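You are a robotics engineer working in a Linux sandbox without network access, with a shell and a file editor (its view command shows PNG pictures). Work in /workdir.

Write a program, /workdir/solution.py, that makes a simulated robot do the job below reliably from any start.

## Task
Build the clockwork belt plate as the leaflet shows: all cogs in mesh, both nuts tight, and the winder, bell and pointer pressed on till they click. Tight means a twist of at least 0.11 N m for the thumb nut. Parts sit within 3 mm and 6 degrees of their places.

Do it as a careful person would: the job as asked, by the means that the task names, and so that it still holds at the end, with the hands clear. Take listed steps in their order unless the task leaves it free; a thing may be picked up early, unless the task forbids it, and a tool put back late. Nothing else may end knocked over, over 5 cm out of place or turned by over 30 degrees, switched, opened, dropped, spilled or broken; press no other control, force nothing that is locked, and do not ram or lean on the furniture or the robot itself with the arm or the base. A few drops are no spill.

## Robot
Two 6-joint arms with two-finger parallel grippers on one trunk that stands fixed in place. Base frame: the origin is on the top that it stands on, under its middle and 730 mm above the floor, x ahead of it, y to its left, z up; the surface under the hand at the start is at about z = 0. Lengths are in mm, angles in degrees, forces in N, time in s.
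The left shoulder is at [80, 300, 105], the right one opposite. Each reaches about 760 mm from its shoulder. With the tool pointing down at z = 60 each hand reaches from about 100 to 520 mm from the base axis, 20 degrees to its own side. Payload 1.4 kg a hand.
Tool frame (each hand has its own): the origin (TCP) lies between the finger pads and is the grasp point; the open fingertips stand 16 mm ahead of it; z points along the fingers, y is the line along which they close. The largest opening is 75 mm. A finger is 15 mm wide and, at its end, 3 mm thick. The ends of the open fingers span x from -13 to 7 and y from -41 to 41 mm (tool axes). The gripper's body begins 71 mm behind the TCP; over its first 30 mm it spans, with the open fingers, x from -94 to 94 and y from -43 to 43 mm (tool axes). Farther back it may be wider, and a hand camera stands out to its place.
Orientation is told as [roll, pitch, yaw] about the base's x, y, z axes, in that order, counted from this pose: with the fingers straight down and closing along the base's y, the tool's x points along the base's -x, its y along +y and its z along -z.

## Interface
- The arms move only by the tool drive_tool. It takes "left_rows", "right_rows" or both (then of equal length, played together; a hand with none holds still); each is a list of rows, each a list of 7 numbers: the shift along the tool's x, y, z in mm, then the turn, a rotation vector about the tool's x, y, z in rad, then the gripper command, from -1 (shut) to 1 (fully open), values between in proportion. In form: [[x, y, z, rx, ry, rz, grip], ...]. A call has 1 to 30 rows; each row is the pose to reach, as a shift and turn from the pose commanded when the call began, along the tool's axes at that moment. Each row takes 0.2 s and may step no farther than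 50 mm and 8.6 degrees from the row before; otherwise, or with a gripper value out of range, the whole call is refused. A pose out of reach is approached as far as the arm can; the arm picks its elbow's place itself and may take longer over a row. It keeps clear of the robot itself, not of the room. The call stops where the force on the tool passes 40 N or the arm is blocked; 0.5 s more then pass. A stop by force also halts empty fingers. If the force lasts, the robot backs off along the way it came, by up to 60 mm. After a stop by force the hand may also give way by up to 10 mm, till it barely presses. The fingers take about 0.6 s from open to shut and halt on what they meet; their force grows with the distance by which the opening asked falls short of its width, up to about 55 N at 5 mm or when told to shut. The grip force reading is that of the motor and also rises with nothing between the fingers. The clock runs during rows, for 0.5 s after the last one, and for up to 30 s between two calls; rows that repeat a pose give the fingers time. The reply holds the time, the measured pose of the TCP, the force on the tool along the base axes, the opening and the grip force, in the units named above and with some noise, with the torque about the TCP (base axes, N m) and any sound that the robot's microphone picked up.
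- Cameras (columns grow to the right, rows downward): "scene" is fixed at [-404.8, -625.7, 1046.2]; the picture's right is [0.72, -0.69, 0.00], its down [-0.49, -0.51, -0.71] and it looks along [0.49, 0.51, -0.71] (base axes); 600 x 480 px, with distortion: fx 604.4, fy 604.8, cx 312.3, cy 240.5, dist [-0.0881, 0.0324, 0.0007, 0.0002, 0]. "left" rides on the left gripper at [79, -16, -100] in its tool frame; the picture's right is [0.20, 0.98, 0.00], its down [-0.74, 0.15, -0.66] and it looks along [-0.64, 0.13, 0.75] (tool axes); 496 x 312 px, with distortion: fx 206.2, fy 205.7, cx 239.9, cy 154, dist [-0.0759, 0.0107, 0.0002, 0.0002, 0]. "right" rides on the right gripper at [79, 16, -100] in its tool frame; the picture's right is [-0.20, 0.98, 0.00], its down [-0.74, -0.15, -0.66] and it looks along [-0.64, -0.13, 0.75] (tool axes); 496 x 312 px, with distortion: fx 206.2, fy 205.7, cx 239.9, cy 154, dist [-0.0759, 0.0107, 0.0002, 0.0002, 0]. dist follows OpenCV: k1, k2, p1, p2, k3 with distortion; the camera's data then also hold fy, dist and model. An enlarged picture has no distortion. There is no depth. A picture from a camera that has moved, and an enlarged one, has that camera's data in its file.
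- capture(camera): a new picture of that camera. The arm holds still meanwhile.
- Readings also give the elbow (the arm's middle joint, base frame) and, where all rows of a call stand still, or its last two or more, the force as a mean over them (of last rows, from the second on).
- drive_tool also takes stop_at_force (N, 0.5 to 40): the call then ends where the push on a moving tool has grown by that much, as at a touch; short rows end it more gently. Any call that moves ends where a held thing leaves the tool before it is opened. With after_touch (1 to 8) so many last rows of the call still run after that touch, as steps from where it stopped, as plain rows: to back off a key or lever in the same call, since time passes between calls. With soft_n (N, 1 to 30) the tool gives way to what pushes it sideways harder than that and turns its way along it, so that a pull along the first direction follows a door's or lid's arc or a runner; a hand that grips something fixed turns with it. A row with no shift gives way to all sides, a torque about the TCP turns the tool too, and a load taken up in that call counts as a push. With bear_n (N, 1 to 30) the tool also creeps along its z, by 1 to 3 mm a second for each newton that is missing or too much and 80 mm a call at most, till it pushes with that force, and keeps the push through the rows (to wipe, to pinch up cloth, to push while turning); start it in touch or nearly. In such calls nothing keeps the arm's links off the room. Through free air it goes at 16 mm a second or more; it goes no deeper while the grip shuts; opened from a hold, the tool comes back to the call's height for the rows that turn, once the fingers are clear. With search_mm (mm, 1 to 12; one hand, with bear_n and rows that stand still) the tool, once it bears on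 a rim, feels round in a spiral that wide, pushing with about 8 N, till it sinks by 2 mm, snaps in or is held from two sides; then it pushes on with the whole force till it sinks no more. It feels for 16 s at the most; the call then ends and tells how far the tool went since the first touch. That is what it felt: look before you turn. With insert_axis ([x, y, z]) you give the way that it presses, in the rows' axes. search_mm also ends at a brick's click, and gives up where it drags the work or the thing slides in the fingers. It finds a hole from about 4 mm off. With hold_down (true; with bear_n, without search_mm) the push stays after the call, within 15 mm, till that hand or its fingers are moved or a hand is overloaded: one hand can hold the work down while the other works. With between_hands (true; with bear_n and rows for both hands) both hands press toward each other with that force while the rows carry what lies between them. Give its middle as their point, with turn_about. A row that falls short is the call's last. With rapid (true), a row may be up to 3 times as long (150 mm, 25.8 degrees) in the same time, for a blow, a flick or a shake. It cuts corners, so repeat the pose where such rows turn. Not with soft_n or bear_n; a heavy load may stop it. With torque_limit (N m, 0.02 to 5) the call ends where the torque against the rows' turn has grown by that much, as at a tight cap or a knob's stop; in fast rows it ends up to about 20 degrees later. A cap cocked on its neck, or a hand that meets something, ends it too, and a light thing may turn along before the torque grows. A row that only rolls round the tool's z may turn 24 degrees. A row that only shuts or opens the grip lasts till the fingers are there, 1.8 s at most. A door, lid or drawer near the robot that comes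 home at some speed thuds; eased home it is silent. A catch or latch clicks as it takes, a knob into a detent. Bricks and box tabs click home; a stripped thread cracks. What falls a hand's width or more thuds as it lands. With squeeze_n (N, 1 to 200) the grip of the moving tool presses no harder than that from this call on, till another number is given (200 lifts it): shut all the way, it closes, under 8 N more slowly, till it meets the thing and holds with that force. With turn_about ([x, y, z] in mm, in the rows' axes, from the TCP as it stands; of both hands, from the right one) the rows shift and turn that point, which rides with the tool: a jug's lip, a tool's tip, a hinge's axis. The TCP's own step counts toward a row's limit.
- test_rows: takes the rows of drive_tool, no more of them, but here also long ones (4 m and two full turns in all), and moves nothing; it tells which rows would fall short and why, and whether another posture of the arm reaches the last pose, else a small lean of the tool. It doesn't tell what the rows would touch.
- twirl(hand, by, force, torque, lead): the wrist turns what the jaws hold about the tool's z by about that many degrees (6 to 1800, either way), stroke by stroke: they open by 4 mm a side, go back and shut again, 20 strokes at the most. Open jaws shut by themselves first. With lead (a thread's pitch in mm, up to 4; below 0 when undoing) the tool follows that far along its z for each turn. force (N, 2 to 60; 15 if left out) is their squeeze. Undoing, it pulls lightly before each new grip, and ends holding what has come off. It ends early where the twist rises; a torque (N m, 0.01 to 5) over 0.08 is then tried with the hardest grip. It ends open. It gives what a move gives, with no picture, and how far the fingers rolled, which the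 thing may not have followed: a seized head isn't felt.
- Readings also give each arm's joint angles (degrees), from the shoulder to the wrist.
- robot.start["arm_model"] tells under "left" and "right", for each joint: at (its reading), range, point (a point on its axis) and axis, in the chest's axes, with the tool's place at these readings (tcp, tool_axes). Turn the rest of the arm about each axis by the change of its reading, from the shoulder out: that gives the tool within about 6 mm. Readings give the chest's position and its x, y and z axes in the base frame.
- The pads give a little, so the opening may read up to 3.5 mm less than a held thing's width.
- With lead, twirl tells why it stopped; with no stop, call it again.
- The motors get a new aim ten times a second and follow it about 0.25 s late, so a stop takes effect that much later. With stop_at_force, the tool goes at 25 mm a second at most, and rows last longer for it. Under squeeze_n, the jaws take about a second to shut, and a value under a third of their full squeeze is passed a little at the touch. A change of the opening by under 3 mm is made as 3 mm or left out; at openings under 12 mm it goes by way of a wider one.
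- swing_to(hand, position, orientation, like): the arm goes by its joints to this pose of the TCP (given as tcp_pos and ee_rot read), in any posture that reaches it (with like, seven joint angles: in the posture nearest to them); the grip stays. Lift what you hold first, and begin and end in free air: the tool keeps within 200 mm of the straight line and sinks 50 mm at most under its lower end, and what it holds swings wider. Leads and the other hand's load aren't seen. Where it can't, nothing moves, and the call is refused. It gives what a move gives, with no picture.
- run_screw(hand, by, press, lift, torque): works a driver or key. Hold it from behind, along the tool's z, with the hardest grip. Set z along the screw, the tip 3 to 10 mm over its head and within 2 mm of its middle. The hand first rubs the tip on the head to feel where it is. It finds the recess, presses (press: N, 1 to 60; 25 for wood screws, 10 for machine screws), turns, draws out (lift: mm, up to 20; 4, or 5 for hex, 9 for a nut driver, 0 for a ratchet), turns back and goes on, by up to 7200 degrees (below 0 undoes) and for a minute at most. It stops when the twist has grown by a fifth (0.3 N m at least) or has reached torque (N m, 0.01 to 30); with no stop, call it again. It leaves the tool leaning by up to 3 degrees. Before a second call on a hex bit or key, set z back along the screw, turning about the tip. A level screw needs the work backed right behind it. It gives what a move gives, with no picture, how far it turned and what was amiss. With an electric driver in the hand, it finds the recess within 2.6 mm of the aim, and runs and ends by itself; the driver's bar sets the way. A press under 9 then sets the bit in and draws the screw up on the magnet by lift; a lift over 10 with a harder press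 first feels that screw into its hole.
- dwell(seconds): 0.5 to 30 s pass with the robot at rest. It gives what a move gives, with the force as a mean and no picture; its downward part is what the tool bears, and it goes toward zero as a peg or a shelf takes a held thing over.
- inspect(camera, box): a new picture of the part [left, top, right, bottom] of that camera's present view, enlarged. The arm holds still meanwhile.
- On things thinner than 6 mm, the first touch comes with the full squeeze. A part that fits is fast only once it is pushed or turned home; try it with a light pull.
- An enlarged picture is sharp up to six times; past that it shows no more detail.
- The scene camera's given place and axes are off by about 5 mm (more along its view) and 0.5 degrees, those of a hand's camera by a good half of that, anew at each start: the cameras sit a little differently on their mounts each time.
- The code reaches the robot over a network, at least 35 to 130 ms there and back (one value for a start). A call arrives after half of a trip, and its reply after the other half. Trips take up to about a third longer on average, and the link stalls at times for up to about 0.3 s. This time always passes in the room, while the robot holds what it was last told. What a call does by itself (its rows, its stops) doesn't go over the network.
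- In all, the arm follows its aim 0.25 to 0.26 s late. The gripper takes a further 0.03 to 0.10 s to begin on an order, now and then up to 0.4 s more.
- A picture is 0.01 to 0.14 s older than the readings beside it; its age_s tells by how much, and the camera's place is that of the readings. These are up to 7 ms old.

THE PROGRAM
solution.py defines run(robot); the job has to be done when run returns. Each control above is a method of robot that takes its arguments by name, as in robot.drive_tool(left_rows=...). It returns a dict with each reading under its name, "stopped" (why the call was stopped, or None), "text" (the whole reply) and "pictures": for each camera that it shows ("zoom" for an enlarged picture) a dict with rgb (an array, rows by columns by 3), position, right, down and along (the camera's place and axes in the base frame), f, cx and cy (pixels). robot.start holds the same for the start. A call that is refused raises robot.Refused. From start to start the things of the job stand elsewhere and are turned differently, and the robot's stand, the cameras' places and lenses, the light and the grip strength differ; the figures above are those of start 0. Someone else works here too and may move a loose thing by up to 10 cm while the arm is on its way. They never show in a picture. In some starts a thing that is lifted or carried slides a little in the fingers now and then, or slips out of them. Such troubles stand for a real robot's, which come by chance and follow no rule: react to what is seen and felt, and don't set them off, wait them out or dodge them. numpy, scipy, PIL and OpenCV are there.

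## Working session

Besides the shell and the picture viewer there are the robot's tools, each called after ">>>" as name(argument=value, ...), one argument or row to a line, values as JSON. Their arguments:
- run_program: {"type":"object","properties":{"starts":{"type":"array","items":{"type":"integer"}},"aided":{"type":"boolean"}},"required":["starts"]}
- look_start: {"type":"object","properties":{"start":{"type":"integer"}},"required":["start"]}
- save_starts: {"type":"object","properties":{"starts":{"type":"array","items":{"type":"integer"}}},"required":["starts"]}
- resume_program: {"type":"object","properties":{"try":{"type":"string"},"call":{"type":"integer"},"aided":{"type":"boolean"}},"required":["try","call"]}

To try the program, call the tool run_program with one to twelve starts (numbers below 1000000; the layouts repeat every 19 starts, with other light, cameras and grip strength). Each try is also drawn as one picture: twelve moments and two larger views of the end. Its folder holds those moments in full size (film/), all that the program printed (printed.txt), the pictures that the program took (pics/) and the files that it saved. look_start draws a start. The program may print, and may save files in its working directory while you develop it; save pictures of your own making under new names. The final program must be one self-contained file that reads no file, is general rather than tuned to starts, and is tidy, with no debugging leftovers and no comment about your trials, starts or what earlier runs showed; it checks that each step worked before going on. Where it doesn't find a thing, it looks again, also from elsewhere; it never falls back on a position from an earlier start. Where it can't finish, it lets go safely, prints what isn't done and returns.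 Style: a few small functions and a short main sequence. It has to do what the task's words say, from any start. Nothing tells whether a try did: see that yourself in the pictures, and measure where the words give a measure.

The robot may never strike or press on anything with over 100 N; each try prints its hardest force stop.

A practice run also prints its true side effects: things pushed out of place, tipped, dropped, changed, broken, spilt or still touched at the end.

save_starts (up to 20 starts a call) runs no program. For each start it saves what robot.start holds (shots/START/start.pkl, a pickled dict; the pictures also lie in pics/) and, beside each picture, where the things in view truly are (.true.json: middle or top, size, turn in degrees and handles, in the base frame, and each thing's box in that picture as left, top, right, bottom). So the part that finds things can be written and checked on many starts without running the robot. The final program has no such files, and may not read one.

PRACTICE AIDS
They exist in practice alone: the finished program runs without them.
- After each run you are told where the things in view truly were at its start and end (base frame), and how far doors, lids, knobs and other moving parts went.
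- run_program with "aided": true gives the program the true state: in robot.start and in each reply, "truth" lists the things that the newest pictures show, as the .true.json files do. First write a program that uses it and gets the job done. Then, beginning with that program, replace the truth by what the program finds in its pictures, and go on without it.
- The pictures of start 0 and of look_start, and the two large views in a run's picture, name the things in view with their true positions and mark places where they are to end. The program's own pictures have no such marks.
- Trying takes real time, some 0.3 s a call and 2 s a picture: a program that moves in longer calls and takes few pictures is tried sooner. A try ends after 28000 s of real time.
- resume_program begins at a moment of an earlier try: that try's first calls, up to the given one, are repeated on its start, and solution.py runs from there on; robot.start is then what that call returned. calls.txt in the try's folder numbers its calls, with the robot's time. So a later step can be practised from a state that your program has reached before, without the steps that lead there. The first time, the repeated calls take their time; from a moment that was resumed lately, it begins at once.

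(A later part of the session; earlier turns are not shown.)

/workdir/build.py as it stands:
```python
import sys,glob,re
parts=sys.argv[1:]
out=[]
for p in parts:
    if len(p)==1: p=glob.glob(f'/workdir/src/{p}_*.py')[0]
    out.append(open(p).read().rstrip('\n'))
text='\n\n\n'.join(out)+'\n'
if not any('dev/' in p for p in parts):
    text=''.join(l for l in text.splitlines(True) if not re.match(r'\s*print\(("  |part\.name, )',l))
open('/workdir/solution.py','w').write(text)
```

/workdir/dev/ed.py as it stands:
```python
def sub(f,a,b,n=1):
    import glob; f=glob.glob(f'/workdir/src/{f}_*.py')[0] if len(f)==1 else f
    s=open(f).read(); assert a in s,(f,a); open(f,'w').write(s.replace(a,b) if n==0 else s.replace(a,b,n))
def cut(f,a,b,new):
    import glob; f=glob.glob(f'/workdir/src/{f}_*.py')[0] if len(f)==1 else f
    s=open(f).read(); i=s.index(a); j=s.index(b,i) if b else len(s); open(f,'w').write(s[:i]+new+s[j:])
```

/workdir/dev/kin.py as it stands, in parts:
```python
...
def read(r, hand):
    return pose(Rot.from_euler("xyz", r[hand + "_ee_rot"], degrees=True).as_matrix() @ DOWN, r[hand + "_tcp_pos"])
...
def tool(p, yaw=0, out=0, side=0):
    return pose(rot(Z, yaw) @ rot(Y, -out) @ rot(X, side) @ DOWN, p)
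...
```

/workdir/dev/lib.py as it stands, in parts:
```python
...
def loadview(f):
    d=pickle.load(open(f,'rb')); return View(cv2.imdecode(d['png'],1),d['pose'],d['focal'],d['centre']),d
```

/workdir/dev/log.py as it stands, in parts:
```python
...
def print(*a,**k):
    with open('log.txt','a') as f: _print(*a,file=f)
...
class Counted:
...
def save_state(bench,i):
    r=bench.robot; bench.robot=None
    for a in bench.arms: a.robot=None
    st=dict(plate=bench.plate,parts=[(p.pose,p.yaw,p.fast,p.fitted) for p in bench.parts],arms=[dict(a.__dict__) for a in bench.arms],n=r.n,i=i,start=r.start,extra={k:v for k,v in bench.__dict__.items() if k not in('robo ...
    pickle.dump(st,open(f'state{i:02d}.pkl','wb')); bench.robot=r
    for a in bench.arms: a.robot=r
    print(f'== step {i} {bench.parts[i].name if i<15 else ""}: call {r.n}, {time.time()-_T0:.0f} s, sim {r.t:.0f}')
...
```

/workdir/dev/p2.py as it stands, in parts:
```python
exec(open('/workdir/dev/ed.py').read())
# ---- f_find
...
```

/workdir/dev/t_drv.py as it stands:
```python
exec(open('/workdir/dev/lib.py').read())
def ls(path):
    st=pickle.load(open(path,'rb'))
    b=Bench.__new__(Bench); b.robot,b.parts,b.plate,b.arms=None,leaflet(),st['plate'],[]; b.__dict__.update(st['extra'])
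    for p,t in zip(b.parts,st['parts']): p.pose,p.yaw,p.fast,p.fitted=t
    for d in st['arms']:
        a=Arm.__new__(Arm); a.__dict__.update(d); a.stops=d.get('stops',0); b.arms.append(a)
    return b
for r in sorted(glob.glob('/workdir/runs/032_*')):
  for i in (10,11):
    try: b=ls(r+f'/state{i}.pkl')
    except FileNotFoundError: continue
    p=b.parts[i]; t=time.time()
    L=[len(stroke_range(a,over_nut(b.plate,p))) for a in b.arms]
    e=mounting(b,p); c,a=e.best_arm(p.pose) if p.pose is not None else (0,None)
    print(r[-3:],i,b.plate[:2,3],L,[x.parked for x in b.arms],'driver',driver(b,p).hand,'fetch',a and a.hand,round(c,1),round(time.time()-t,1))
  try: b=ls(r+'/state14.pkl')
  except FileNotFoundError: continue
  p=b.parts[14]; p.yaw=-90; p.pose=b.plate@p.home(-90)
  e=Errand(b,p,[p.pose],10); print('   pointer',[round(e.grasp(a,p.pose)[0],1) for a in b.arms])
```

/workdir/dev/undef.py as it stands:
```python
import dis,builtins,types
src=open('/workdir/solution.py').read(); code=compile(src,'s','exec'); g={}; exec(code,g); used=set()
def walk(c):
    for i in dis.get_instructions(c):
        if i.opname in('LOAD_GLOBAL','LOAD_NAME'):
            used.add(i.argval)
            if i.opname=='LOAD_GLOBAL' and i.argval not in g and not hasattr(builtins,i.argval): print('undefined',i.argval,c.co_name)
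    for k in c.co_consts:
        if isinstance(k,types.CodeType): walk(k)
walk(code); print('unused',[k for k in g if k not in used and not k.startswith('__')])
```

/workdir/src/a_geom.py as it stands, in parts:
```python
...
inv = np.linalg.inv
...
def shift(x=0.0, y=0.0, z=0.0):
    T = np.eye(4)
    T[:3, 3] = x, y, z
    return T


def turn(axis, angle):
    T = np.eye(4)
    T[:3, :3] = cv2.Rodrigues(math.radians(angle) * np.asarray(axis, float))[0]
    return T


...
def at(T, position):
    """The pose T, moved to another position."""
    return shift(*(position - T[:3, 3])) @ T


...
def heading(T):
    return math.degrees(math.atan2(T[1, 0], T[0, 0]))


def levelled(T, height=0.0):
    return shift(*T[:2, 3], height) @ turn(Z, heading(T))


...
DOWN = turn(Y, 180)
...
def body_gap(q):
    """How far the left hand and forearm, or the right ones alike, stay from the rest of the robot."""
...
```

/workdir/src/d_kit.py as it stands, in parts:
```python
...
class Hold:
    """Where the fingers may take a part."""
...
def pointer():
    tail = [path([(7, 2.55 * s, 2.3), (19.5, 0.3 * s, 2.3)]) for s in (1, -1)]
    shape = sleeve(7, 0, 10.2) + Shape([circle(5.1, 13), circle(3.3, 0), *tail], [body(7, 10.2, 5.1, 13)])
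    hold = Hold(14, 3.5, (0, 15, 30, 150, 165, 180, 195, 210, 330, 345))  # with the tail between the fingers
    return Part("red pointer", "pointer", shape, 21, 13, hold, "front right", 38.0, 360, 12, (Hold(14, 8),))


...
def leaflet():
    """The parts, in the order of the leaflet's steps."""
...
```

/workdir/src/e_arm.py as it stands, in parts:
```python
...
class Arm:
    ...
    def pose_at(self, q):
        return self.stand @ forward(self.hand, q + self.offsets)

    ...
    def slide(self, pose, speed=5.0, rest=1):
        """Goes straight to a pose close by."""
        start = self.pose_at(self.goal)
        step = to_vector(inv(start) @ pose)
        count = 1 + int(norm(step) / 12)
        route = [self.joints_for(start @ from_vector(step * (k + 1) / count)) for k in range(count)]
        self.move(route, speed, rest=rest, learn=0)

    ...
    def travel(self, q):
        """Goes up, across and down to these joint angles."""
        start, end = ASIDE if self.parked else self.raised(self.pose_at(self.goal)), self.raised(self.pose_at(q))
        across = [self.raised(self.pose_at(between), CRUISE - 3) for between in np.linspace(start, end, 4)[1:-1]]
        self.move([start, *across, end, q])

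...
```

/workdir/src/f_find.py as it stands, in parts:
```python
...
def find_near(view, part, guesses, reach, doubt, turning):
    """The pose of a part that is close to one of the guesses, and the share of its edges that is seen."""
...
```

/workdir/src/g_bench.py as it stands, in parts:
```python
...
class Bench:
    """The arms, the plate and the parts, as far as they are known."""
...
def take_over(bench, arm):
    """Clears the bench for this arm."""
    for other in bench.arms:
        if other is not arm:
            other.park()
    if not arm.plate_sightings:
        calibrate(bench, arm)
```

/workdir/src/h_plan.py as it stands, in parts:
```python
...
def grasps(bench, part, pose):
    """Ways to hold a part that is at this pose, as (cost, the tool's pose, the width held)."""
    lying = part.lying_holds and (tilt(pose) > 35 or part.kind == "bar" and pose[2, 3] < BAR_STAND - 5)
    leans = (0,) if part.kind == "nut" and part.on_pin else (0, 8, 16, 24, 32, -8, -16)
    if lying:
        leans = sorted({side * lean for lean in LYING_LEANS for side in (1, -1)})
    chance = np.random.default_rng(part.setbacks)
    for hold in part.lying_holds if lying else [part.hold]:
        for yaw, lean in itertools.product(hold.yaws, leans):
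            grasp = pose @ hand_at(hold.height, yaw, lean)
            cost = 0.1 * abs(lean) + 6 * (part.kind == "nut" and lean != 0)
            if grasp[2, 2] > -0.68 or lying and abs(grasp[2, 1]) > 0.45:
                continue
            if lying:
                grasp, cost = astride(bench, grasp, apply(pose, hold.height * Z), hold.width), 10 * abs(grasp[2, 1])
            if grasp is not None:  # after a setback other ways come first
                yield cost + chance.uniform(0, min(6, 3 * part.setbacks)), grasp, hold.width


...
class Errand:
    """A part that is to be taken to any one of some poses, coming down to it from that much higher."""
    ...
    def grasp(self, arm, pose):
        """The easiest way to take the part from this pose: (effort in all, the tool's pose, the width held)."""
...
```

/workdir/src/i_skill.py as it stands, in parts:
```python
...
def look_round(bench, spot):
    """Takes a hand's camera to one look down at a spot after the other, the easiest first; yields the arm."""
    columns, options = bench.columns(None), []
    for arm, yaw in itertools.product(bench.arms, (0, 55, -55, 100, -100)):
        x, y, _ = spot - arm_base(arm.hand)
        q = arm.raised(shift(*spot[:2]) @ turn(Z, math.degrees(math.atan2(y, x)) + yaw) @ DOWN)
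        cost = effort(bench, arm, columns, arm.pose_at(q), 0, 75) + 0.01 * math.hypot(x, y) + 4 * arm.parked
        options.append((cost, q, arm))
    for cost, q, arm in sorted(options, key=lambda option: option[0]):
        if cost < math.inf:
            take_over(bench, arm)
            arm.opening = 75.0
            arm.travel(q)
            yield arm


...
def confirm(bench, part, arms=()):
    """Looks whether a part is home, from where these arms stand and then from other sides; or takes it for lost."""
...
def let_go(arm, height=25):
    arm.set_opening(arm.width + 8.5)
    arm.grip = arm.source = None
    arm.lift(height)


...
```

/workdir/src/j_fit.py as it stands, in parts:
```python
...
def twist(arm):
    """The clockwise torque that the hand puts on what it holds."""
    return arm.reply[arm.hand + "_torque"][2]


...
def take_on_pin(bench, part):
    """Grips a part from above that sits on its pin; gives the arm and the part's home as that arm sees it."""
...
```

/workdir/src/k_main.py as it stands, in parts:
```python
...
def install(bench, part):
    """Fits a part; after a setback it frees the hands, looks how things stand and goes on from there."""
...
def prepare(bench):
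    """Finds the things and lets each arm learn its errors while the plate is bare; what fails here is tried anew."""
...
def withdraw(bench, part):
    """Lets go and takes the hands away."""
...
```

View /workdir/view/a.png

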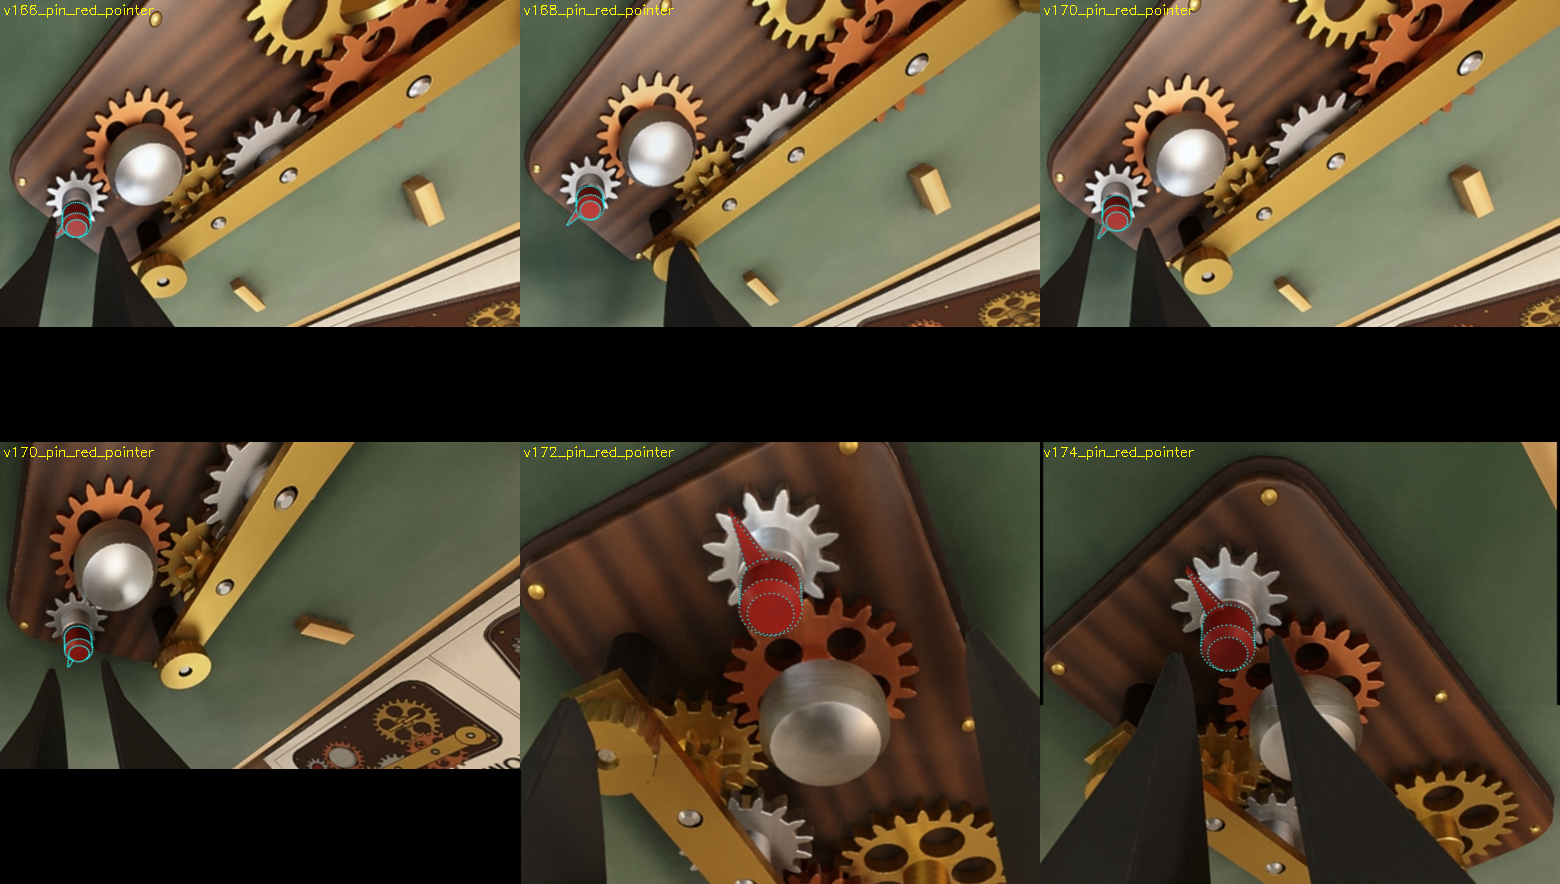

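```bash
cd /workdir; cat dev/lib.py | head -40; cat > dev/t_ptr.py <<'E'
exec(open('dev/lib.py').read())
parts=leaflet(); cogp=[p for p in parts if p.name=='small silver cog'][0]; ptr=parts[-1]
for f in sorted(glob.glob('runs/03[78]_*/v*_pin_red_pointer.pkl')):
    view,d=loadview(f); view.screens=[]
    P=d['found']; yawp=heading(P)
    home=d['expected']@shift(z=cogp.seat-ptr.seat)
    home=at(levelled(home),home[:3,3])
    pose,share=find_near(view,cogp,[home],3,(0.7,0.7,1,1,1,15),True)
    print(f[5:22],round(yawp,1),round(heading(pose)%30,1),round(share,2))
E
python3 dev/t_ptr.py
```

```text
import glob,pickle,sys,time,json
def load(letters):
    g={}
    for p in letters:
        for f in glob.glob(f'/workdir/src/{p}_*.py'): exec(compile(open(f).read(),f,'exec'),g)
    return g
globals().update({k:v for k,v in load('abcdefghijk').items() if not k.startswith('__')})
np.set_printoptions(precision=2,suppress=True,linewidth=200)
def picview(p,pose=None): return View(np.maximum(p['rgb'],1),camera_pose(p) if pose is None else pose,p['f'],np.array([p['cx'],p['cy']]))
def overlay(v,items,size=400,margin=15,box=None):
    U=[projected(v,s,T)[1] for s,T in items]; A=np.vstack(U+[v.pixels(T[:3,3])[None] for s,T in items])
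    c=(A.min(0)+A.max(0))/2; h=np.ptp(A,axis=0).max()/2+margin; k=size/2/h
    M=np.array([[k,0,size/2-k*c[0]],[0,k,size/2-k*c[1]]])
    im=cv2.warpAffine(v.rgb[:,:,::-1].copy(),M,(size,size),flags=cv2.INTER_CUBIC)
    for u,col in zip(U,itertools.cycle([(255,255,0),(255,0,255),(0,255,0)])):
        for p in u@M[:,:2].T+M[:,2]: cv2.circle(im,tuple(int(x) for x in np.round(p*16)),14,col,-1,cv2.LINE_AA,4)
    return im
def sheet(ims,cols,name='/workdir/view/a.png'):
    ims=list(ims)
    while len(ims)%cols: ims.append(0*ims[0])
    cv2.imwrite(name,np.vstack([np.hstack(ims[i:i+cols]) for i in range(0,len(ims),cols)]))
def label(im,t):
    cv2.putText(im,t,(3,14),0,.45,(0,0,0),3); cv2.putText(im,t,(3,14),0,.45,(255,255,255),1); return im
def bundle(views,poses,make,par,free,doubt,reaches=(1.2,.8,.5,.4,.4,.4),sig=1.):
    par=dict(par); g0=list(poses); poses=list(poses); ch=np.zeros((len(poses),6))
    for reach in reaches:
        Js,rs,Ws,wins=[],[],[],[]
        sh=make(**par)
        alts=[make(**{**par,f:par[f]+1e-3}) for f in free]
        for i,(v,T) in enumerate(zip(views,poses)):
            P,u,n=projected(v,sh,T); gr=v.grain(T[:3,3]); win=max(1.5,reach/gr)
            o,s=v.edges(u,n,round(win)); J=np.zeros((len(P),len(free)+6*len(poses)))
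            for k,a in enumerate(alts):
                u2=projected(v,a,T)[1]; j=norm(u[:,None]-u2[None],axis=2).argmin(1); d=((u2[j]-u)*n).sum(1)/1e-3
                J[:,k]=np.where(abs(d)<30/gr,d,0)
            ac=np.column_stack([((v.pixels(P+.01*a)-u)*n).sum(1)/.01 for a in(X,Y,Z)])
            S=np.hstack([ac,np.radians(np.cross(P-T[:3,3],ac))]); J[:,len(free)+6*i:][:,:6]=S
            Js.append(J); rs.append(o+S@ch[i]); Ws.append(np.minimum(s/.5,1)**2*4); wins.append(0*o+win)
        J=np.vstack(Js); r,W,win=map(np.concatenate,(rs,Ws,wins)); x=np.r_[np.zeros(len(free)),ch.ravel()]
        pr=np.diag(1/np.square(np.r_[[sig]*len(free),np.tile(doubt,len(poses))]))
037_start112/v172 -89.6 2.4 0.63
037_start112/v174 -89.1 2.6 0.59
037_start112/v176 -90.3 2.9 0.52
037_start113/v215 -89.9 21.0 0.58
037_start113/v217 -89.9 20.9 0.59
037_start113/v219 -94.6 20.5 0.58
037_start114/v175 -88.7 0.4 0.57
037_start114/v177 -88.7 0.1 0.55
037_start114/v179 -88.9 0.5 0.5
037_start115/v235 -84.5 23.3 0.56
037_start115/v237 -84.2 23.4 0.55
037_start115/v239 -82.6 24.4 0.59
037_start117/v175 -91.2 19.2 0.54
037_start117/v177 -94.3 19.2 0.47
037_start117/v179 -92.2 19.4 0.53
037_start118/v178 -85.2 8.7 0.54
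037_start118/v180 -84.1 9.2 0.58
037_start118/v182 -90.3 8.6 0.55
037_start119/v175 -90.8 9.6 0.51
037_start119/v177 -90.6 9.9 0.51
037_start119/v179 -89.6 9.5 0.49
037_start120/v168 -89.4 19.2 0.57
037_start120/v170 -89.9 18.9 0.61
037_start120/v172 -93.3 19.6 0.54
037_start129/v168 -87.8 3.3 0.62
037_start129/v170 -86.3 3.5 0.61
037_start129/v172 -93.4 3.0 0.55
037_start130/v176 -90.9 18.0 0.58
037_start130/v178 -91.6 17.6 0.61
037_start130/v180 -90.7 18.6 0.6
038_start121/v164 -92.7 17.5 0.59
038_start121/v166 -94.1 17.7 0.63
038_start121/v168 -92.1 17.8 0.62
038_start123/v165 -90.2 2.7 0.57
038_start123/v167 -91.3 3.3 0.64
038_start123/v169 -94.0 3.8 0.62
038_start124/v166 -89.6 19.0 0.64
038_start124/v168 -88.4 19.2 0.67
038_start124/v170 -78.9 19.2 0.67
038_start125/v172 -90.5 15.9 0.6
038_start125/v174 -90.6 16.1 0.57
038_start125/v176 -90.7 15.9 0.51
038_start126/v170 -90.3 23.8 0.49
038_start126/v172 -91.0 23.8 0.59
038_start126/v174 -101.6 23.8 0.53
038_start127/v161 -93.6 21.8 0.61
038_start127/v163 -92.7 21.5 0.58
038_start127/v165 -93.3 21.6 0.53
038_start134/v208 -85.2 28.8 0.52
038_start134/v210 -88.1 28.3 0.5
038_start134/v212 -83.2 29.0 0.49
038_start135/v166 -93.6 15.3 0.63
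038_start135/v168 -92.6 15.3 0.6
038_start135/v170 -91.7 15.4 0.62
038_start147/v165 -89.1 21.3 0.58
038_start147/v167 -89.0 20.9 0.59
038_start147/v169 -91.7 21.7 0.57
038_start148/v167 -91.4 19.3 0.59
038_start148/v169 -91.5 19.6 0.62
038_start148/v171 -94.0 19.6 0.56
038_start149/v166 -90.2 18.0 0.61
038_start149/v168 -91.2 17.8 0.62
038_start149/v170 -92.9 18.2 0.51
```

```bash
cd /workdir; cat > dev/t_ptr2.py <<'E'
exec(open('dev/t_drv.py').read().split('for r in')[0])
import re
for r in sorted(glob.glob('runs/03[78]_*')):
    fs=sorted(glob.glob(r+'/v*_pin_red_pointer.pkl'))
    if not fs: continue
    view,d=loadview(fs[-1]); 
    mount=d['screens'][0]['mount']; tool=view.pose@inv(mount)
    g=inv(d['expected'])@tool@DOWN
    log=open(r+'/log.txt').read().split('== step 14')[1]
    ch=[float(l.split()[-1]) for l in log.split('\n') if 'check' in l]
    pr=[l for l in log.split('\n') if 'press' in l]
    print(r[-3:],'hold %.0f'%(heading(g)%360),'lean %.0f'%math.degrees(math.atan2(-g[2,0],g[2,2])),'after %.1f'%(ch[-1]+90),'before %.1f'%(ch[-2]+90),re.findall(r'\[[^\]]*\]',pr[0])[0],re.findall(r'\[[^\]]*\]',pr[-1])[0])
E
python3 dev/t_ptr2.py | sort -k3 -n
```

```text
121 hold 15 lean 0 after -1.1 before -2.7 [ 1.53 -0.13] [ 1.04 -0.15]
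123 hold 15 lean 0 after -2.7 before 0.1 [0.42 0.24] [-0.01 -0.36]
135 hold 15 lean 0 after -0.1 before -0.8 [ 0.44 -1.23] [ 0.26 -1.67]
124 hold 30 lean 0 after 11.3 before 1.9 [ 0.2  -0.73] [-0.42 -1.44]
134 hold 149 lean -8 after 0.2 before -3.9 [-1.17  0.22] [-1.75  0.71]
149 hold 149 lean -1 after -2.5 before -0.2 [-0.73  1.05] [-0.93  1.45]
112 hold 150 lean -1 after -0.4 before 1.0 [0.62 0.23] [-0.07  0.97]
114 hold 150 lean -9 after -0.6 before -0.1 [0.54 0.07] [ 0.19 -0.57]
117 hold 150 lean -8 after -1.4 before -3.5 [-0.57  0.96] [-1.74  0.17]
119 hold 150 lean -9 after 0.9 before -0.2 [-0.3  -0.06] [-1.3  -1.08]
120 hold 150 lean -2 after -4.0 before -0.1 [-1.65  0.39] [-1.72  1.19]
125 hold 150 lean -1 after -0.3 before -0.0 [0.86 0.92] [0.21 1.36]
126 hold 150 lean -0 after -11.6 before -1.0 [-0.52 -0.71] [-1.16  0.16]
127 hold 150 lean -1 after -1.0 before -0.4 [0.97 0.47] [0.38 1.06]
148 hold 150 lean -0 after -3.2 before -0.7 [0.24 0.5 ] [0.3  0.98]
118 hold 151 lean -1 after -0.2 before 5.5 [ 1.54 -0.67] [ 1.14 -0.34]
129 hold 151 lean -0 after -2.8 before 3.9 [ 0.99 -0.91] [ 0.7  -0.55]
130 hold 164 lean 0 after -0.6 before -0.4 [-0.45  1.08] [-0.85  1.65]
147 hold 164 lean -1 after -3.5 before -0.1 [-0.9   0.13] [-1.39  0.19]
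113 hold 165 lean -1 after -1.5 before 3.0 [ 1.34 -0.34] [0.96 0.22]
115 hold 165 lean -0 after 0.3 before -0.5 [-1.16  0.11] [-1.98  0.66]
```

```bash
cd /workdir; sed -n 60,150p src/d_kit.py; sed -n 170,181p src/d_kit.py; cat > dev/t_ptr3.py <<'E'
exec(open('dev/t_drv.py').read().split('for r in')[0])
for r in sorted(glob.glob('runs/03[278]_*')):
    try: b=ls(r+'/state14.pkl')
    except FileNotFoundError: continue
    p=b.parts[14]; p.yaw=-90; p.pose=b.plate@p.home(-90)@shift(z=2); out=[]
    for yaws in (0,15,30,150,165,180,195,210,330,345),(0,12,168,180,192,348),(0,180):
        p.hold=Hold(14,3.5,yaws)
        e=Errand(b,p,[b.plate@p.home(-90)],10); out.append([float(round(e.grasp(a,p.pose)[0],1)) for a in b.arms])
    print(r[-3:],int(r[-3:])%19,b.plate[:2,3].round(),out)
E
python3 dev/t_ptr3.py | sort -k2 -n
```

```text
        teeth = 5.2 * (self.kind == "cog")
        return [(frame, r0 + teeth * (not smooth), r1 + teeth * (not smooth), height, smooth)
                for frame, r0, r1, height, smooth in self.shape.bodies]

    def hull(self):
        """Points on which it may rest."""
        rims = [apply(frame, circle(radius, z)[::2, :3]) for frame, r0, r1, height, _ in self.solids
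                for radius, z in ((r0, 0), (r1, height))]
        return np.vstack([self.shape.edges[::3, :3], *rims])

    def fallen_poses(self):
        """The ways it may lie after a fall, on level ground with its middle over the origin."""
        phases, poses = np.arange(0, self.period, self.yaw_step) if self.kind == "cog" else [0], []
        for (slant, spin), phase in itertools.product(FALLS[self.kind], phases):
            step = self.yaw_step if self.period == 360 else 12 / (abs(math.sin(math.radians(slant))) + 0.01)
            poses += [self.set_down(turn(Z, yaw) @ turn(Y, slant) @ turn(Z, spin + phase))
                      for yaw in np.arange(0, 360, step)]
        return poses

    def set_down(self, posture):
        pose = posture @ shift(z=-self.height / 2)
        return shift(z=-apply(pose, self.hull)[:, 2].min()) @ pose

    def home(self, yaw):
        """Its pose on the plate."""
        x, y, _ = PINS[self.pin]
        return shift(x, BAR_MIDDLE if self.kind == "bar" else y, self.seat) @ turn(Z, yaw)

    @property
    def drop(self):
        """How far it goes down its pin."""
        return PINS[self.pin][2] - self.seat


def plate_shape():
    shape = Shape()
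    for name, (x, y, top) in PINS.items():
        pin = Shape([circle(1.82, top), circle(2.98, top - 1.37)], [body(2.98, WASHER_TOP, 2.98, top - 1.37)])
        if "post" not in name:
            pin += Shape([circle(8.04, WASHER_TOP)])
        shape += pin.placed(shift(x, y))
    for x, y in (-43.0, 92.48), (-46.96, 0.39), (-44.99, -91.58), (43.05, -93.52):
        shape += Shape([circle(2.02, 19.7)]).placed(shift(x, y))
    return shape


def wheel(teeth, top):
    pitch = 1.25 * teeth
    root = pitch - 3.05
    flank = np.array([(root + 0.3, 1.38 + 0.017 * teeth, top), (pitch - 0.3, 1.2 + 0.017 * teeth, top),
                      (pitch + 2.15, 0.5, top)])
    gap = move_edges(turn(Z, 180 / teeth), path([(root, -1.2, top), (root, 1.2, top)]))
    tooth = np.vstack([path(flank, 1.6), path(flank * [1, -1, 1], 1.6), path([flank[2], flank[2] * [1, -1, 1]]), gap])
    return Shape([move_edges(turn(Z, 360 * k / teeth), tooth) for k in range(teeth)],
                 [body(root, top - 6, root, top, smooth=False)])


def cog(name, wheels, height, pin, seat=WASHER_TOP):
    """A cog from its wheels, each as (teeth, top), the largest first."""
    teeth, deck = wheels[0][0], max(top for _, top in wheels)
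    shape = sleeve(8, deck, height - 0.15, 3.12)
    for count, top in wheels:  # the teeth of a wheel under the largest one don't show
        shape += wheel(count, top) if top >= wheels[0][1] else Shape([], wheel(count, top).bodies)
    hold = Hold(16, deck + 1.5)
    return Part(name, "cog", shape, 1.25 * teeth + 2.2, height, hold, pin, seat, 360 / teeth, 90 / teeth)


def spacer(name, kind, height, grip_height, pin, seat):
    shape = Shape([circle(7, 0.4), circle(7, height - 0.4), circle(3.15, height - 1)], [body(7, 0.4, 7, height - 1)])
    return Part(name, kind, shape, 7, height, Hold(14, grip_height), pin, seat, lying_holds=(Hold(14, 0.75 * height),))


def bridge_bar():
    shape = Shape([path([(9, 88, 5), (9, -88, 5), (-9, -88, 5), (-9, 88, 5), (9, 88, 5)], 2.5)])
    for x, y, _ in PINS.values():
        if x > 0:
            shape += Shape([circle(3.6, 5)]).placed(shift(y=y - BAR_MIDDLE))
    for y in range(-80, 81, 10):
        shape += Shape([], [body(8.9, 0, 8.9, 5, smooth=False)]).placed(shift(y=y))
    return Part("bridge bar", "bar", shape, 88, 5, Hold(18, -2.5, (90, 270)), "left post", BAR_TOP - 5, 360, 1.5,
                (Hold(18, 3, (90, 270)),))


def thumb_nut(pin):
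    neck = Shape([circle(6.6, 0), circle(3.25, 0)], [body(6.6, 0, 6.6, 3.7, smooth=False)])
    shape = sleeve(11.7, 3.7, 13, 3.25) + neck
    return Part("thumb nut", "nut", shape, 12, 13, Hold(23.5, 3.5), pin, BAR_TOP, lying_holds=(Hold(23.5, 8.4),))


def leaflet():
    """The parts, in the order of the leaflet's steps."""
    return [spacer("cream collar", "collar", 10, 2, "back middle", WASHER_TOP),
            cog("large gold cog", [(24, 6)], 18, "front left"),
            cog("copper double cog", [(20, 16), (12, 6)], 26, "back left"),
            cog("gold double cog", [(16, 6), (10, 16)], 26, "back right"),
            cog("middle silver cog", [(16, 6)], 16, "back middle", WASHER_TOP + 10),
            cog("single copper cog", [(20, 6)], 18, "front middle"),
            cog("small silver cog", [(12, 6)], 18, "front right"),
            spacer("black pillar", "pillar", 28, 19, "left post", PLATE_TOP),
            spacer("black pillar", "pillar", 28, 19, "right post", PLATE_TOP),
            bridge_bar(), thumb_nut("left post"), thumb_nut("right post"), winder(), bell(), pointer()]
114 0 [322.  55.] [[0.6, 2.9], [1.9, 3.7], [2.8, 3.8]]
115 1 [327.  43.] [[1.4, 3.5], [3.0, 3.5], [4.0, 4.3]]
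134 1 [335.  63.] [[0.3, 3.6], [1.6, 5.0], [2.5, 5.8]]
135 2 [317. 240.] [[2.6, 8.9], [3.8, 10.1], [4.7, 13.0]]
117 3 [317. 149.] [[1.4, 1.9], [2.7, 3.3], [3.6, 4.3]]
118 4 [322.  38.] [[1.5, 2.4], [2.2, 2.6], [2.5, 3.5]]
100 5 [317. 147.] [[1.5, 2.1], [2.8, 3.5], [3.6, 4.5]]
119 5 [316. 142.] [[1.7, 1.6], [3.0, 3.1], [3.8, 4.1]]
101 6 [326. -55.] [[4.2, 3.0], [5.8, 3.2], [7.7, 4.1]]
120 6 [324. -54.] [[4.0, 2.9], [5.3, 3.1], [6.8, 4.0]]
102 7 [271. 194.] [[1.1, 3.5], [2.4, 3.6], [3.2, 4.5]]
121 7 [271. 199.] [[1.4, 3.2], [2.7, 3.4], [3.5, 4.2]]
103 8 [320.  45.] [[1.9, 1.9], [2.8, 2.1], [2.8, 2.9]]
104 9 [332. 167.] [[1.4, 1.6], [2.7, 3.0], [3.6, 4.1]]
123 9 [334. 151.] [[1.3, 1.6], [2.6, 3.0], [3.5, 4.1]]
105 10 [307. 140.] [[1.1, 2.6], [2.4, 4.0], [3.3, 5.1]]
124 10 [316. 150.] [[1.5, 2.0], [2.8, 3.5], [3.6, 4.5]]
125 11 [332.  44.] [[1.8, 1.8], [3.3, 2.0], [4.3, 2.9]]
107 12 [325.  51.] [[0.8, 2.1], [1.7, 2.3], [2.6, 3.2]]
126 12 [323.  45.] [[0.9, 2.1], [1.7, 2.4], [2.5, 3.2]]
108 13 [ 300. -163.] [[19.9, 4.4], [21.7, 4.6], [inf, 5.5]]
127 13 [ 305. -150.] [[19.0, 4.1], [24.0, 4.4], [inf, 5.2]]
109 14 [315.  93.] [[1.2, 2.1], [2.5, 2.3], [3.4, 3.2]]
147 14 [311.  96.] [[1.2, 2.0], [2.5, 2.2], [3.3, 3.1]]
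129 15 [309. -66.] [[6.5, 3.0], [8.8, 3.2], [10.8, 4.1]]
148 15 [305. -44.] [[6.7, 3.0], [8.9, 3.2], [10.9, 4.1]]
111 16 [322.  42.] [[2.2, 1.9], [3.8, 2.1], [3.8, 2.9]]
130 16 [317.  40.] [[2.2, 1.9], [3.7, 2.2], [4.8, 3.0]]
149 16 [317.  35.] [[2.1, 1.9], [3.7, 2.1], [4.6, 3.0]]
112 17 [317.  43.] [[2.1, 1.9], [3.5, 2.2], [3.5, 3.0]]
113 18 [309.  92.] [[1.2, 1.4], [2.5, 1.6], [3.4, 2.5]]
```

```bash
cd /workdir; cat > /tmp/e.py <<'E'
exec(open('dev/ed.py').read())
sub('i','''        if cost < math.inf:
            take_over(bench, arm)
            arm.opening = 75.0
            arm.travel(q)
            yield arm
''','''        if cost < math.inf and body_gap(q) > 12:
            take_over(bench, arm)
            arm.opening = 75.0
            try:
                arm.travel(q)
            except Stopped:
                continue
            yield arm
''')
sub('d','''    hold = Hold(14, 3.5, (0, 15, 30, 150, 165, 180, 195, 210, 330, 345))  # with the tail between the fingers
''','''    hold = Hold(14, 3.5, tuple(yaw + back for back in (0, 180) for yaw in range(-30, 31, 10)))  # clear of the tail
''')
sub('h','''            if grasp[2, 2] > -0.68 or lying and abs(grasp[2, 1]) > 0.45:
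                continue
''','''            if grasp[2, 2] > -0.68 or lying and abs(grasp[2, 1]) > 0.45:
                continue
            if part.kind == "pointer" and part.on_pin and 10 < yaw % 180 < 170:  # a finger might push its tail round
                continue
''')
E
python3 /tmp/e.py; cat > dev/m_turn.py <<'E'
def run(robot):
    bench=Bench(Counted(robot)); prepare(bench)
    for i in 5,6,14:
        save_state(bench,i); install(bench,bench.parts[i])
    part=bench.parts[14]
    for d in 10,-10:
        arm,home=take_on_pin(bench,part)
        for k in range(5):
            arm.slide(arm.pose_at(arm.goal)@turn(Z,d/5),rest=2); print('   turn',twist(arm),arm.aim-arm.q)
        let_go(arm,part.drop+10); confirm(bench,part,[arm]); print('TURNED',d,part.yaw,heading(bench.plate))
    withdraw(bench,part)
E
python3 build.py src/*.py dev/log.py dev/m_turn.py; python3 dev/undef.py
```

```text
unused ['run', 'load_state', 'truth']
```

>>> run_program(
  starts=[124],
)

```text
start 124: the program crashed; ended at 139 s after 77 calls; force stops 0; side effects: cw e is still touched; picture: runs/039_start124/film.png
truly, at the start (base frame, mm): belt plate middle [317.0, 150.0, 36.0], turned -90.0 degrees; large gold cog middle [414.0, -159.0, 18.0], turned -6.0 degrees; copper double cog middle [193.0, -41.0, 18.0], turned 105.0 degrees; gold double cog middle [345.0, 315.0, 22.0], turned 92.0 degrees; single copper cog middle [361.0, 449.0, 18.0], turned -79.0 degrees; small silver cog middle [378.0, -76.0, 18.0], turned -41.0 degrees; cream collar middle [497.0, 157.0, 14.0], turned 102.0 degrees; bridge bar middle [455.0, 150.0, 22.0], turned -90.0 degrees; black pillar middle [422.0, 461.0, 23.0], turned -80.0 degrees; black pillar middle [323.0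, -37.0, 23.0], turned 103.0 degrees; thumb nut middle [510.0, 100.0, 16.0], turned -8.0 degrees; thumb nut middle [268.0, -183.0, 16.0], turned 39.0 degrees; butterfly winder middle [501.0, 196.0, 14.0], turned 158.0 degrees; silver bell middle [498.0, 348.0, 18.0], turned -71.0 degrees; red pointer middle [433.0, 274.0, 16.0], turned -116.0 degrees; green project board middle [370.0, 150.0, 10.0], turned -90.0 degrees
truly, at the end (base frame, mm): belt plate middle [317.0, 150.0, 36.0], turned -90.0 degrees; large gold cog middle [414.0, -159.0, 18.0], turned -6.0 degrees; copper double cog middle [193.0, -41.0, 18.0], turned 105.0 degrees; gold double cog middle [345.0, 315.0, 22.0], turned 92.0 degrees; single copper cog middle [356.0, 448.0, 39.0], turned -79.0 degrees; small silver cog middle [378.0, -76.0, 18.0], turned -41.0 degrees; cream collar middle [497.0, 157.0, 14.0], turned 102.0 degrees; bridge bar middle [455.0, 150.0, 22.0], turned -90.0 degrees; black pillar middle [422.0, 461.0, 23.0], turned -80.0 degrees; black pillar middle [323.0, -37.0, 23.0], turned 103.0 degrees; thumb nut middle [510.0, 100.0, 16.0], turned -8.0 degrees; thumb nut middle [268.0, -183.0, 16.0], turned 39.0 degrees; butterfly winder middle [501.0, 196.0, 14.0], turned 158.0 degrees; silver bell middle [498.0, 348.0, 18.0], turned -71.0 degrees; red pointer middle [433.0, 274.0, 16.0], turned -116.0 degrees; green project board middle [370.0, 150.0, 10.0], turned -90.0 degrees
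Traceback (most recent call last):
  File "solution.py", line 1975, in run
    save_state(bench,i); install(bench,bench.parts[i])
                         ~~~~~~~^^^^^^^^^^^^^^^^^^^^^^
  File "solution.py", line 1843, in install
    fit(bench, part)
    ~~~^^^^^^^^^^^^^
  File "solution.py", line 1777, in fit
    home = thread_on(bench, arm, part, yaw)
  File "solution.py", line 1627, in thread_on
    yaw = meshing_yaw(bench, part, yaw)
  File "solution.py", line 1566, in meshing_yaw
    wishes = [(teeth, partner_yaw(*cogs[other], other_teeth, part.pin, teeth))
                      ~~~~~~~~~~~^^^^^^^^^^^^^^^^^^^^^^^^^^^^^^^^^^^^^^^^^^^^
  File "solution.py", line 1560, in partner_yaw
    return bearing + 180 + (teeth * (bearing - yaw) - 180) / partner_teeth
                                     ~~~~~~~~^~~~~
TypeError: unsupported operand type(s) for -: 'float' and 'NoneType'
```

```bash
cd /workdir; sed -i 's/    bench=Bench(Counted(robot)); prepare(bench)/    bench=Bench(Counted(robot)); prepare(bench); MESHES.clear()/; s/for i in 5,6,14/for i in 6,14/' dev/m_turn.py; python3 build.py src/*.py dev/log.py dev/m_turn.py
```

```text
(no output)
```

>>> run_program(
  starts=[124],
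)

```text
start 124: the program ran to its end; ended at 303 s after 199 calls; force stops 0; side effects: none; picture: runs/040_start124/film.png
truly, at the start (base frame, mm): belt plate middle [317.0, 150.0, 36.0], turned -90.0 degrees; large gold cog middle [414.0, -159.0, 18.0], turned -6.0 degrees; copper double cog middle [193.0, -41.0, 18.0], turned 105.0 degrees; gold double cog middle [345.0, 315.0, 22.0], turned 92.0 degrees; single copper cog middle [361.0, 449.0, 18.0], turned -79.0 degrees; small silver cog middle [378.0, -76.0, 18.0], turned -41.0 degrees; cream collar middle [497.0, 157.0, 14.0], turned 102.0 degrees; bridge bar middle [455.0, 150.0, 22.0], turned -90.0 degrees; black pillar middle [422.0, 461.0, 23.0], turned -80.0 degrees; black pillar middle [323.0, -37.0, 23.0], turned 103.0 degrees; thumb nut middle [510.0, 100.0, 16.0], turned -8.0 degrees; thumb nut middle [268.0, -183.0, 16.0], turned 39.0 degrees; butterfly winder middle [501.0, 196.0, 14.0], turned 158.0 degrees; silver bell middle [498.0, 348.0, 18.0], turned -71.0 degrees; red pointer middle [433.0, 274.0, 16.0], turned -116.0 degrees; green project board middle [370.0, 150.0, 10.0], turned -90.0 degrees
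truly, at the end (base frame, mm): belt plate middle [324.0, 149.0, 36.0], turned -96.0 degrees; large gold cog middle [414.0, -159.0, 18.0], turned -6.0 degrees; copper double cog middle [193.0, -41.0, 18.0], turned 105.0 degrees; middle silver cog middle [146.0, 215.0, 8.0], turned -106.0 degrees; gold double cog middle [345.0, 315.0, 22.0], turned 92.0 degrees; single copper cog middle [361.0, 449.0, 18.0], turned -79.0 degrees; small silver cog middle [301.0, 73.0, 29.0], turned -5.0 degrees; cream collar middle [497.0, 157.0, 14.0], turned 102.0 degrees; bridge bar middle [455.0, 150.0, 22.0], turned -90.0 degrees; black pillar middle [422.0, 461.0, 23.0], turned -80.0 degrees; black pillar middle [323.0, -37.0, 23.0], turned 103.0 degrees; thumb nut middle [510.0, 100.0, 16.0], turned -8.0 degrees; thumb nut middle [268.0, -183.0, 16.0], turned 39.0 degrees; butterfly winder middle [501.0, 196.0, 14.0], turned 158.0 degrees; silver bell middle [498.0, 348.0, 18.0], turned -71.0 degrees; red pointer middle [300.0, 66.0, 45.0], turned -94.0 degrees
```

```bash
cd /workdir; awk '/== step 14 /{f=1} f' runs/040_start124/log.txt | grep -v gap | cut -c1-200
```

```text
== step 14 red pointer: call 111, 455 s, sim 170
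red pointer [436.01 282.51   8.72] left 8.131591690338473
    v027_loose_red_pointer 0.87 (array([434.01, 285.51,  10.19]), 0.2)
  loose [433.73 285.58  10.89] 1.8865466962789927
    v028_held_red_pointer 0.75 [ 0.6  -4.3  -4.12 -0.6   0.89  0.96]
    v029_held_red_pointer 0.82 [-1.35  1.37  3.26  0.93 -1.4   0.05]
    v030_plate 0.77 [317.04 149.97   1.03  -0.32   0.06  -0.57] 734
  depth 2.6167503146945066 2.1175968628456516 [-0.78  0.51]
    v031_held_red_pointer 0.81 [-1.39  1.43  3.23  0.94 -1.33  0.31]
    v032_plate 0.79 [317.34 149.48   0.88  -0.42  -0.01  -0.49] 726
  entry 3.750782054628747 2.2377590946300074 0.5932030526145747 0.3186531093434984
    v033_held_red_pointer 0.82 [-0.81  0.8   2.08  0.98 -1.26  0.45]
    v034_plate 0.76 [317.31 149.73   1.18  -0.34   0.02  -0.58] 772
  depth 9.780639133107854 9.47213103513782 [ 0.05 -0.36]
    v035_held_red_pointer 0.83 [-1.05  1.04  2.45  0.62 -1.08 -0.1 ]
    v036_plate 0.79 [316.95 149.56   1.04  -0.34   0.05  -0.57] 702
  entry 8.818531542580164 9.285516934451422 0.20494889788662135 0.32139207756286775
    v037_plate 0.77 [319.03 148.29   1.28  -0.71  -0.26  -0.53] 727
    v038_pin_red_pointer 0.81 [ 0.24 -0.47  1.14  0.93 -1.46 -1.34]
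  check 0.810331 1.5324627419659829 0.15965375030821513 1.7295590986322655 -91.22998655825997
    v039_plate 0.80 [317.26 150.75   1.63  -0.23   0.04  -0.61] 588
    v040_pin_red_pointer 0.84 [ 0.23 -0.29  1.33  1.05 -1.24 -0.87]
  check 0.83958185 1.586287272336262 0.10373638705191324 1.624680059536558 -92.11140746076065
  press 8 0.5083686937693983 [1.47 0.2 ] 0.5828779759069581 [-1.0, 0.4, 7.7]
  press 14 -0.28800922208980495 [ 1.1 -0.1] 0.5806163863760399 [-2.3, 0.9, 13.7]
  press 18 -0.7884745270351203 [ 0.91 -0.3 ] 0.5806148220274961 [-0.4, 0.3, 17.0]
    ! 163 drive_tool None ['heard: snap']
  press 22 -1.8698009840744234 [ 0.44 -0.28] 0.5766413220540625 [-1.4, 0.3, 20.8]
    v041_plate 0.77 [320.16 150.17   1.62  -0.61  -0.25  -0.25] 587
    v042_pin_red_pointer 0.81 [ 0.21 -0.17  0.97  0.68 -1.43  1.16]
  check 0.81022155 1.0449812012871915 0.11941563974254739 1.5840238905621074 -88.16554721098512
    v043_plate 0.83 [317.9  152.42   1.37  -0.2    0.24  -0.1 ] 711
    v044_pin_red_pointer 0.87 [ 0.02  0.22  1.28  0.81 -0.8   0.32]
  check 0.87343043 0.8074719974922137 0.15870556390767118 1.1419778104348375 -87.8463921722865
   turn 0.18 [ 0.27 -1.38  0.77 -0.56  0.56 -2.03]
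   turn 0.22 [ 0.31 -1.25  0.61 -0.38  0.52 -1.8 ]
   turn 0.24 [ 0.44 -1.41  0.79 -0.49  0.67 -1.97]
   turn 0.2 [ 0.45 -1.46  0.86 -0.63  0.66 -2.26]
   turn 0.21 [ 0.37 -1.21  0.53 -0.61  0.6  -1.94]
    v045_plate 0.22 [319.87 146.01  -3.88  -0.01   0.13  -0.64] 719
    v046_regain 0.79 [329.65 146.9    1.7   -0.56  -0.21  -8.63]
    v047_pin_red_pointer 0.77 [-0.31  0.71  2.34  0.08 -1.55 -0.61]
  check 0.7721079 1.083854206107204 0.415002416764496 1.5490269696485817 -88.4617591570902
TURNED 10 -88.4617591570902 -8.625997803384243
    v048_plate 0.80 [327.35 148.93   1.7   -0.13   0.22  -8.57] 710
    v049_pin_red_pointer 0.78 [-0.18  0.35  1.93  0.25 -1.62  0.05]
  check 0.7786884 1.1179799340119205 0.26395300962789925 1.6383051308216703 -88.41724588815
   turn -0.12 [-0.21  0.79 -0.47 -1.01  0.52  1.62]
   turn -0.18 [-0.35  0.91 -0.65 -0.87  0.31  1.57]
   turn -0.25 [-0.41  1.02 -0.79 -0.81  0.33  1.92]
   turn -0.22 [-0.41  1.11 -0.89 -0.69  0.24  1.92]
   turn -0.23 [-0.42  1.18 -0.99 -0.7   0.19  2.  ]
    v050_plate 0.80 [327.37 150.22   1.83  -0.43  -0.02  -5.82] 732
    v051_pin_red_pointer 0.79 [-0.75  1.04  2.94 -0.08 -1.21  1.31]
  check 0.7870821 1.1245320460034072 0.6001049361543267 1.2144917768966308 -87.10243752856849
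TURNED -10 -87.10243752856849 -5.823736927862152
```

```bash
cd /workdir; for s in 121 123 124 125 126 127 134 135 147 148 149; do echo "## $s"; grep -E "Setback|^    ! .*(left the tool|force|thud|reach)|^== step" runs/038_start$s/log.txt | grep -B1 -E "Setback|! " | cut -c1-170; done; awk '/== step 10 /{f=1} /== step 12 /{f=0} f' runs/038_start134/log.txt | grep -E "stroke|step|plate|Setback" | cut -c1-120 | awk 'NR%3==1' | head -50
```

```text
## 121
== step 0 cream collar: call 60, 344 s, sim 110
Setback: the cream collar is not where it was.
--
== step 14 red pointer: call 706, 3063 s, sim 1022
Setback: the fingers missed the part.
## 123
## 124
== step 12 butterfly winder: call 644, 2812 s, sim 936
Setback: the butterfly winder is not where it was.
## 125
== step 2 copper double cog: call 128, 602 s, sim 219
Setback: the copper double cog is not where it was.
Setback: the copper double cog is not where it was.
Setback: the copper double cog is not where it was.
## 126
## 127
## 134
== step 11 thumb nut: call 526, 2201 s, sim 818
Setback: the thumb nut has not gone home.
== step 12 butterfly winder: call 1031, 4323 s, sim 1458
Setback: the fingers missed the part.
## 135
## 147
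## 148
== step 3 gold double cog: call 151, 655 s, sim 243
Setback: the fingers missed the part.
## 149
== step 12 butterfly winder: call 656, 2879 s, sim 1003
    ! 657 drive_tool None ["right hand out of reach, approached as far as the arm can: row 17 (row 17: the arm would meet the robot's body; short by 22.0 mm and 0.0 degre
Setback: the right arm stopped: out of reach.
== step 10 thumb nut: call 401, 1569 s, sim 626
  stroke 0.8868562672377766 -103.49679900008174 104.38365526731951 0.01 False
    v108_plate 0.76 [325.05  41.7   -2.06   0.04  -0.    -1.62] 287
  stroke 107.66473291304776 -100.66811611845505 729.3361816729571 -0.01 False
    v111_plate 0.75 [325.15  41.11  -2.13   0.16  -0.18  -1.53] 292
  stroke 108.1332219103421 -100.55192890203591 1354.1777739925535 0.04 False
    v114_plate 0.73 [323.99  41.37  -1.86  -0.09  -0.21  -1.52] 284
  stroke 107.93465509901515 -100.12715071226536 1978.1142418004165 0.07 False
    v117_plate 0.68 [326.83  40.29  -2.15  -0.42  -0.15  -0.55] 972
    v124_plate 0.72 [323.07  43.54  -3.29  -0.47  -0.02   0.41] 491
  stroke 95.24732478381381 110.89304447770037 15.645719693886562 0.02 False
    v130_plate 0.61 [325.5   43.82  -2.17  -0.48   0.09  -0.95] 907
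  stroke 41.58604243524244 108.62563525082685 229.92078901031368 0.04 False
    v133_plate 0.57 [325.59  45.76  -2.12  -0.36   0.08  -0.92] 908
  stroke 41.65692276374263 108.61812711103002 431.04008916226866 0.05 False
    v136_plate 0.59 [325.65  47.33  -2.15  -0.37   0.47  -0.88] 933
  stroke 41.87234797289873 108.9152646723149 639.2358320034799 0.05 False
    v139_plate 0.59 [325.93  47.99  -2.22  -0.45   0.12  -0.68] 821
  stroke 41.46578441724049 108.71056429238037 840.4454864521498 0.03 False
    v142_plate 0.59 [327.11  50.5   -0.14  -0.08  -0.06  -0.58] 822
  stroke 48.374389638796636 108.69605972071841 1022.18790495255 0.07 False
    v145_plate 0.59 [327.37  52.97  -1.33  -0.28  -0.07  -0.04] 802
  stroke 48.11463478327112 108.75153784038311 1197.330980570373 0.06 False
    v148_plate 0.64 [327.26  55.6   -2.31  -0.     0.03   0.92] 703
  stroke 61.31188467156683 108.52261043495193 1359.1452294127753 -0.01 False
    v151_plate 0.61 [327.7   56.96  -2.24  -0.06   0.1    1.65] 703
  stroke 61.547228759998895 108.88883802339056 1514.379151868373 0.06 False
    v154_plate 0.70 [329.12  60.08  -3.    -0.18   0.09   2.05] 617
  stroke 61.41895738910287 109.11748414885473 1657.0996461870393 0.02 False
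    v157_plate 0.72 [331.82  61.45  -2.1   -0.1   -0.05   2.56] 564
  stroke 61.27462703075638 108.62150554066825 1792.725706612626 0.05 False
    v160_plate 0.72 [332.18  62.53  -3.72  -0.48  -0.15   3.43] 553
  stroke 68.00145969112744 108.5997687573645 1914.455141099067 0.01 False
    v163_plate 0.71 [335.73  63.61  -2.83  -0.25  -0.35   3.5 ] 525
  stroke 74.72253322644428 109.23954308233587 2024.264738737273 0.02 False
    v166_plate 0.72 [335.39  64.77  -3.82  -0.44  -0.24   5.29] 530
  stroke 74.53042652668054 108.69904862514416 2126.9156050082834 0.01 False
Setback: the thumb nut has not gone home.
  stroke 76.31898655620509 -115.69679393431656 2318.931385498805 0.11 True
    v176_plate 0.64 [336.77  59.78  -0.95  -0.68  -0.1    5.08] 973
```

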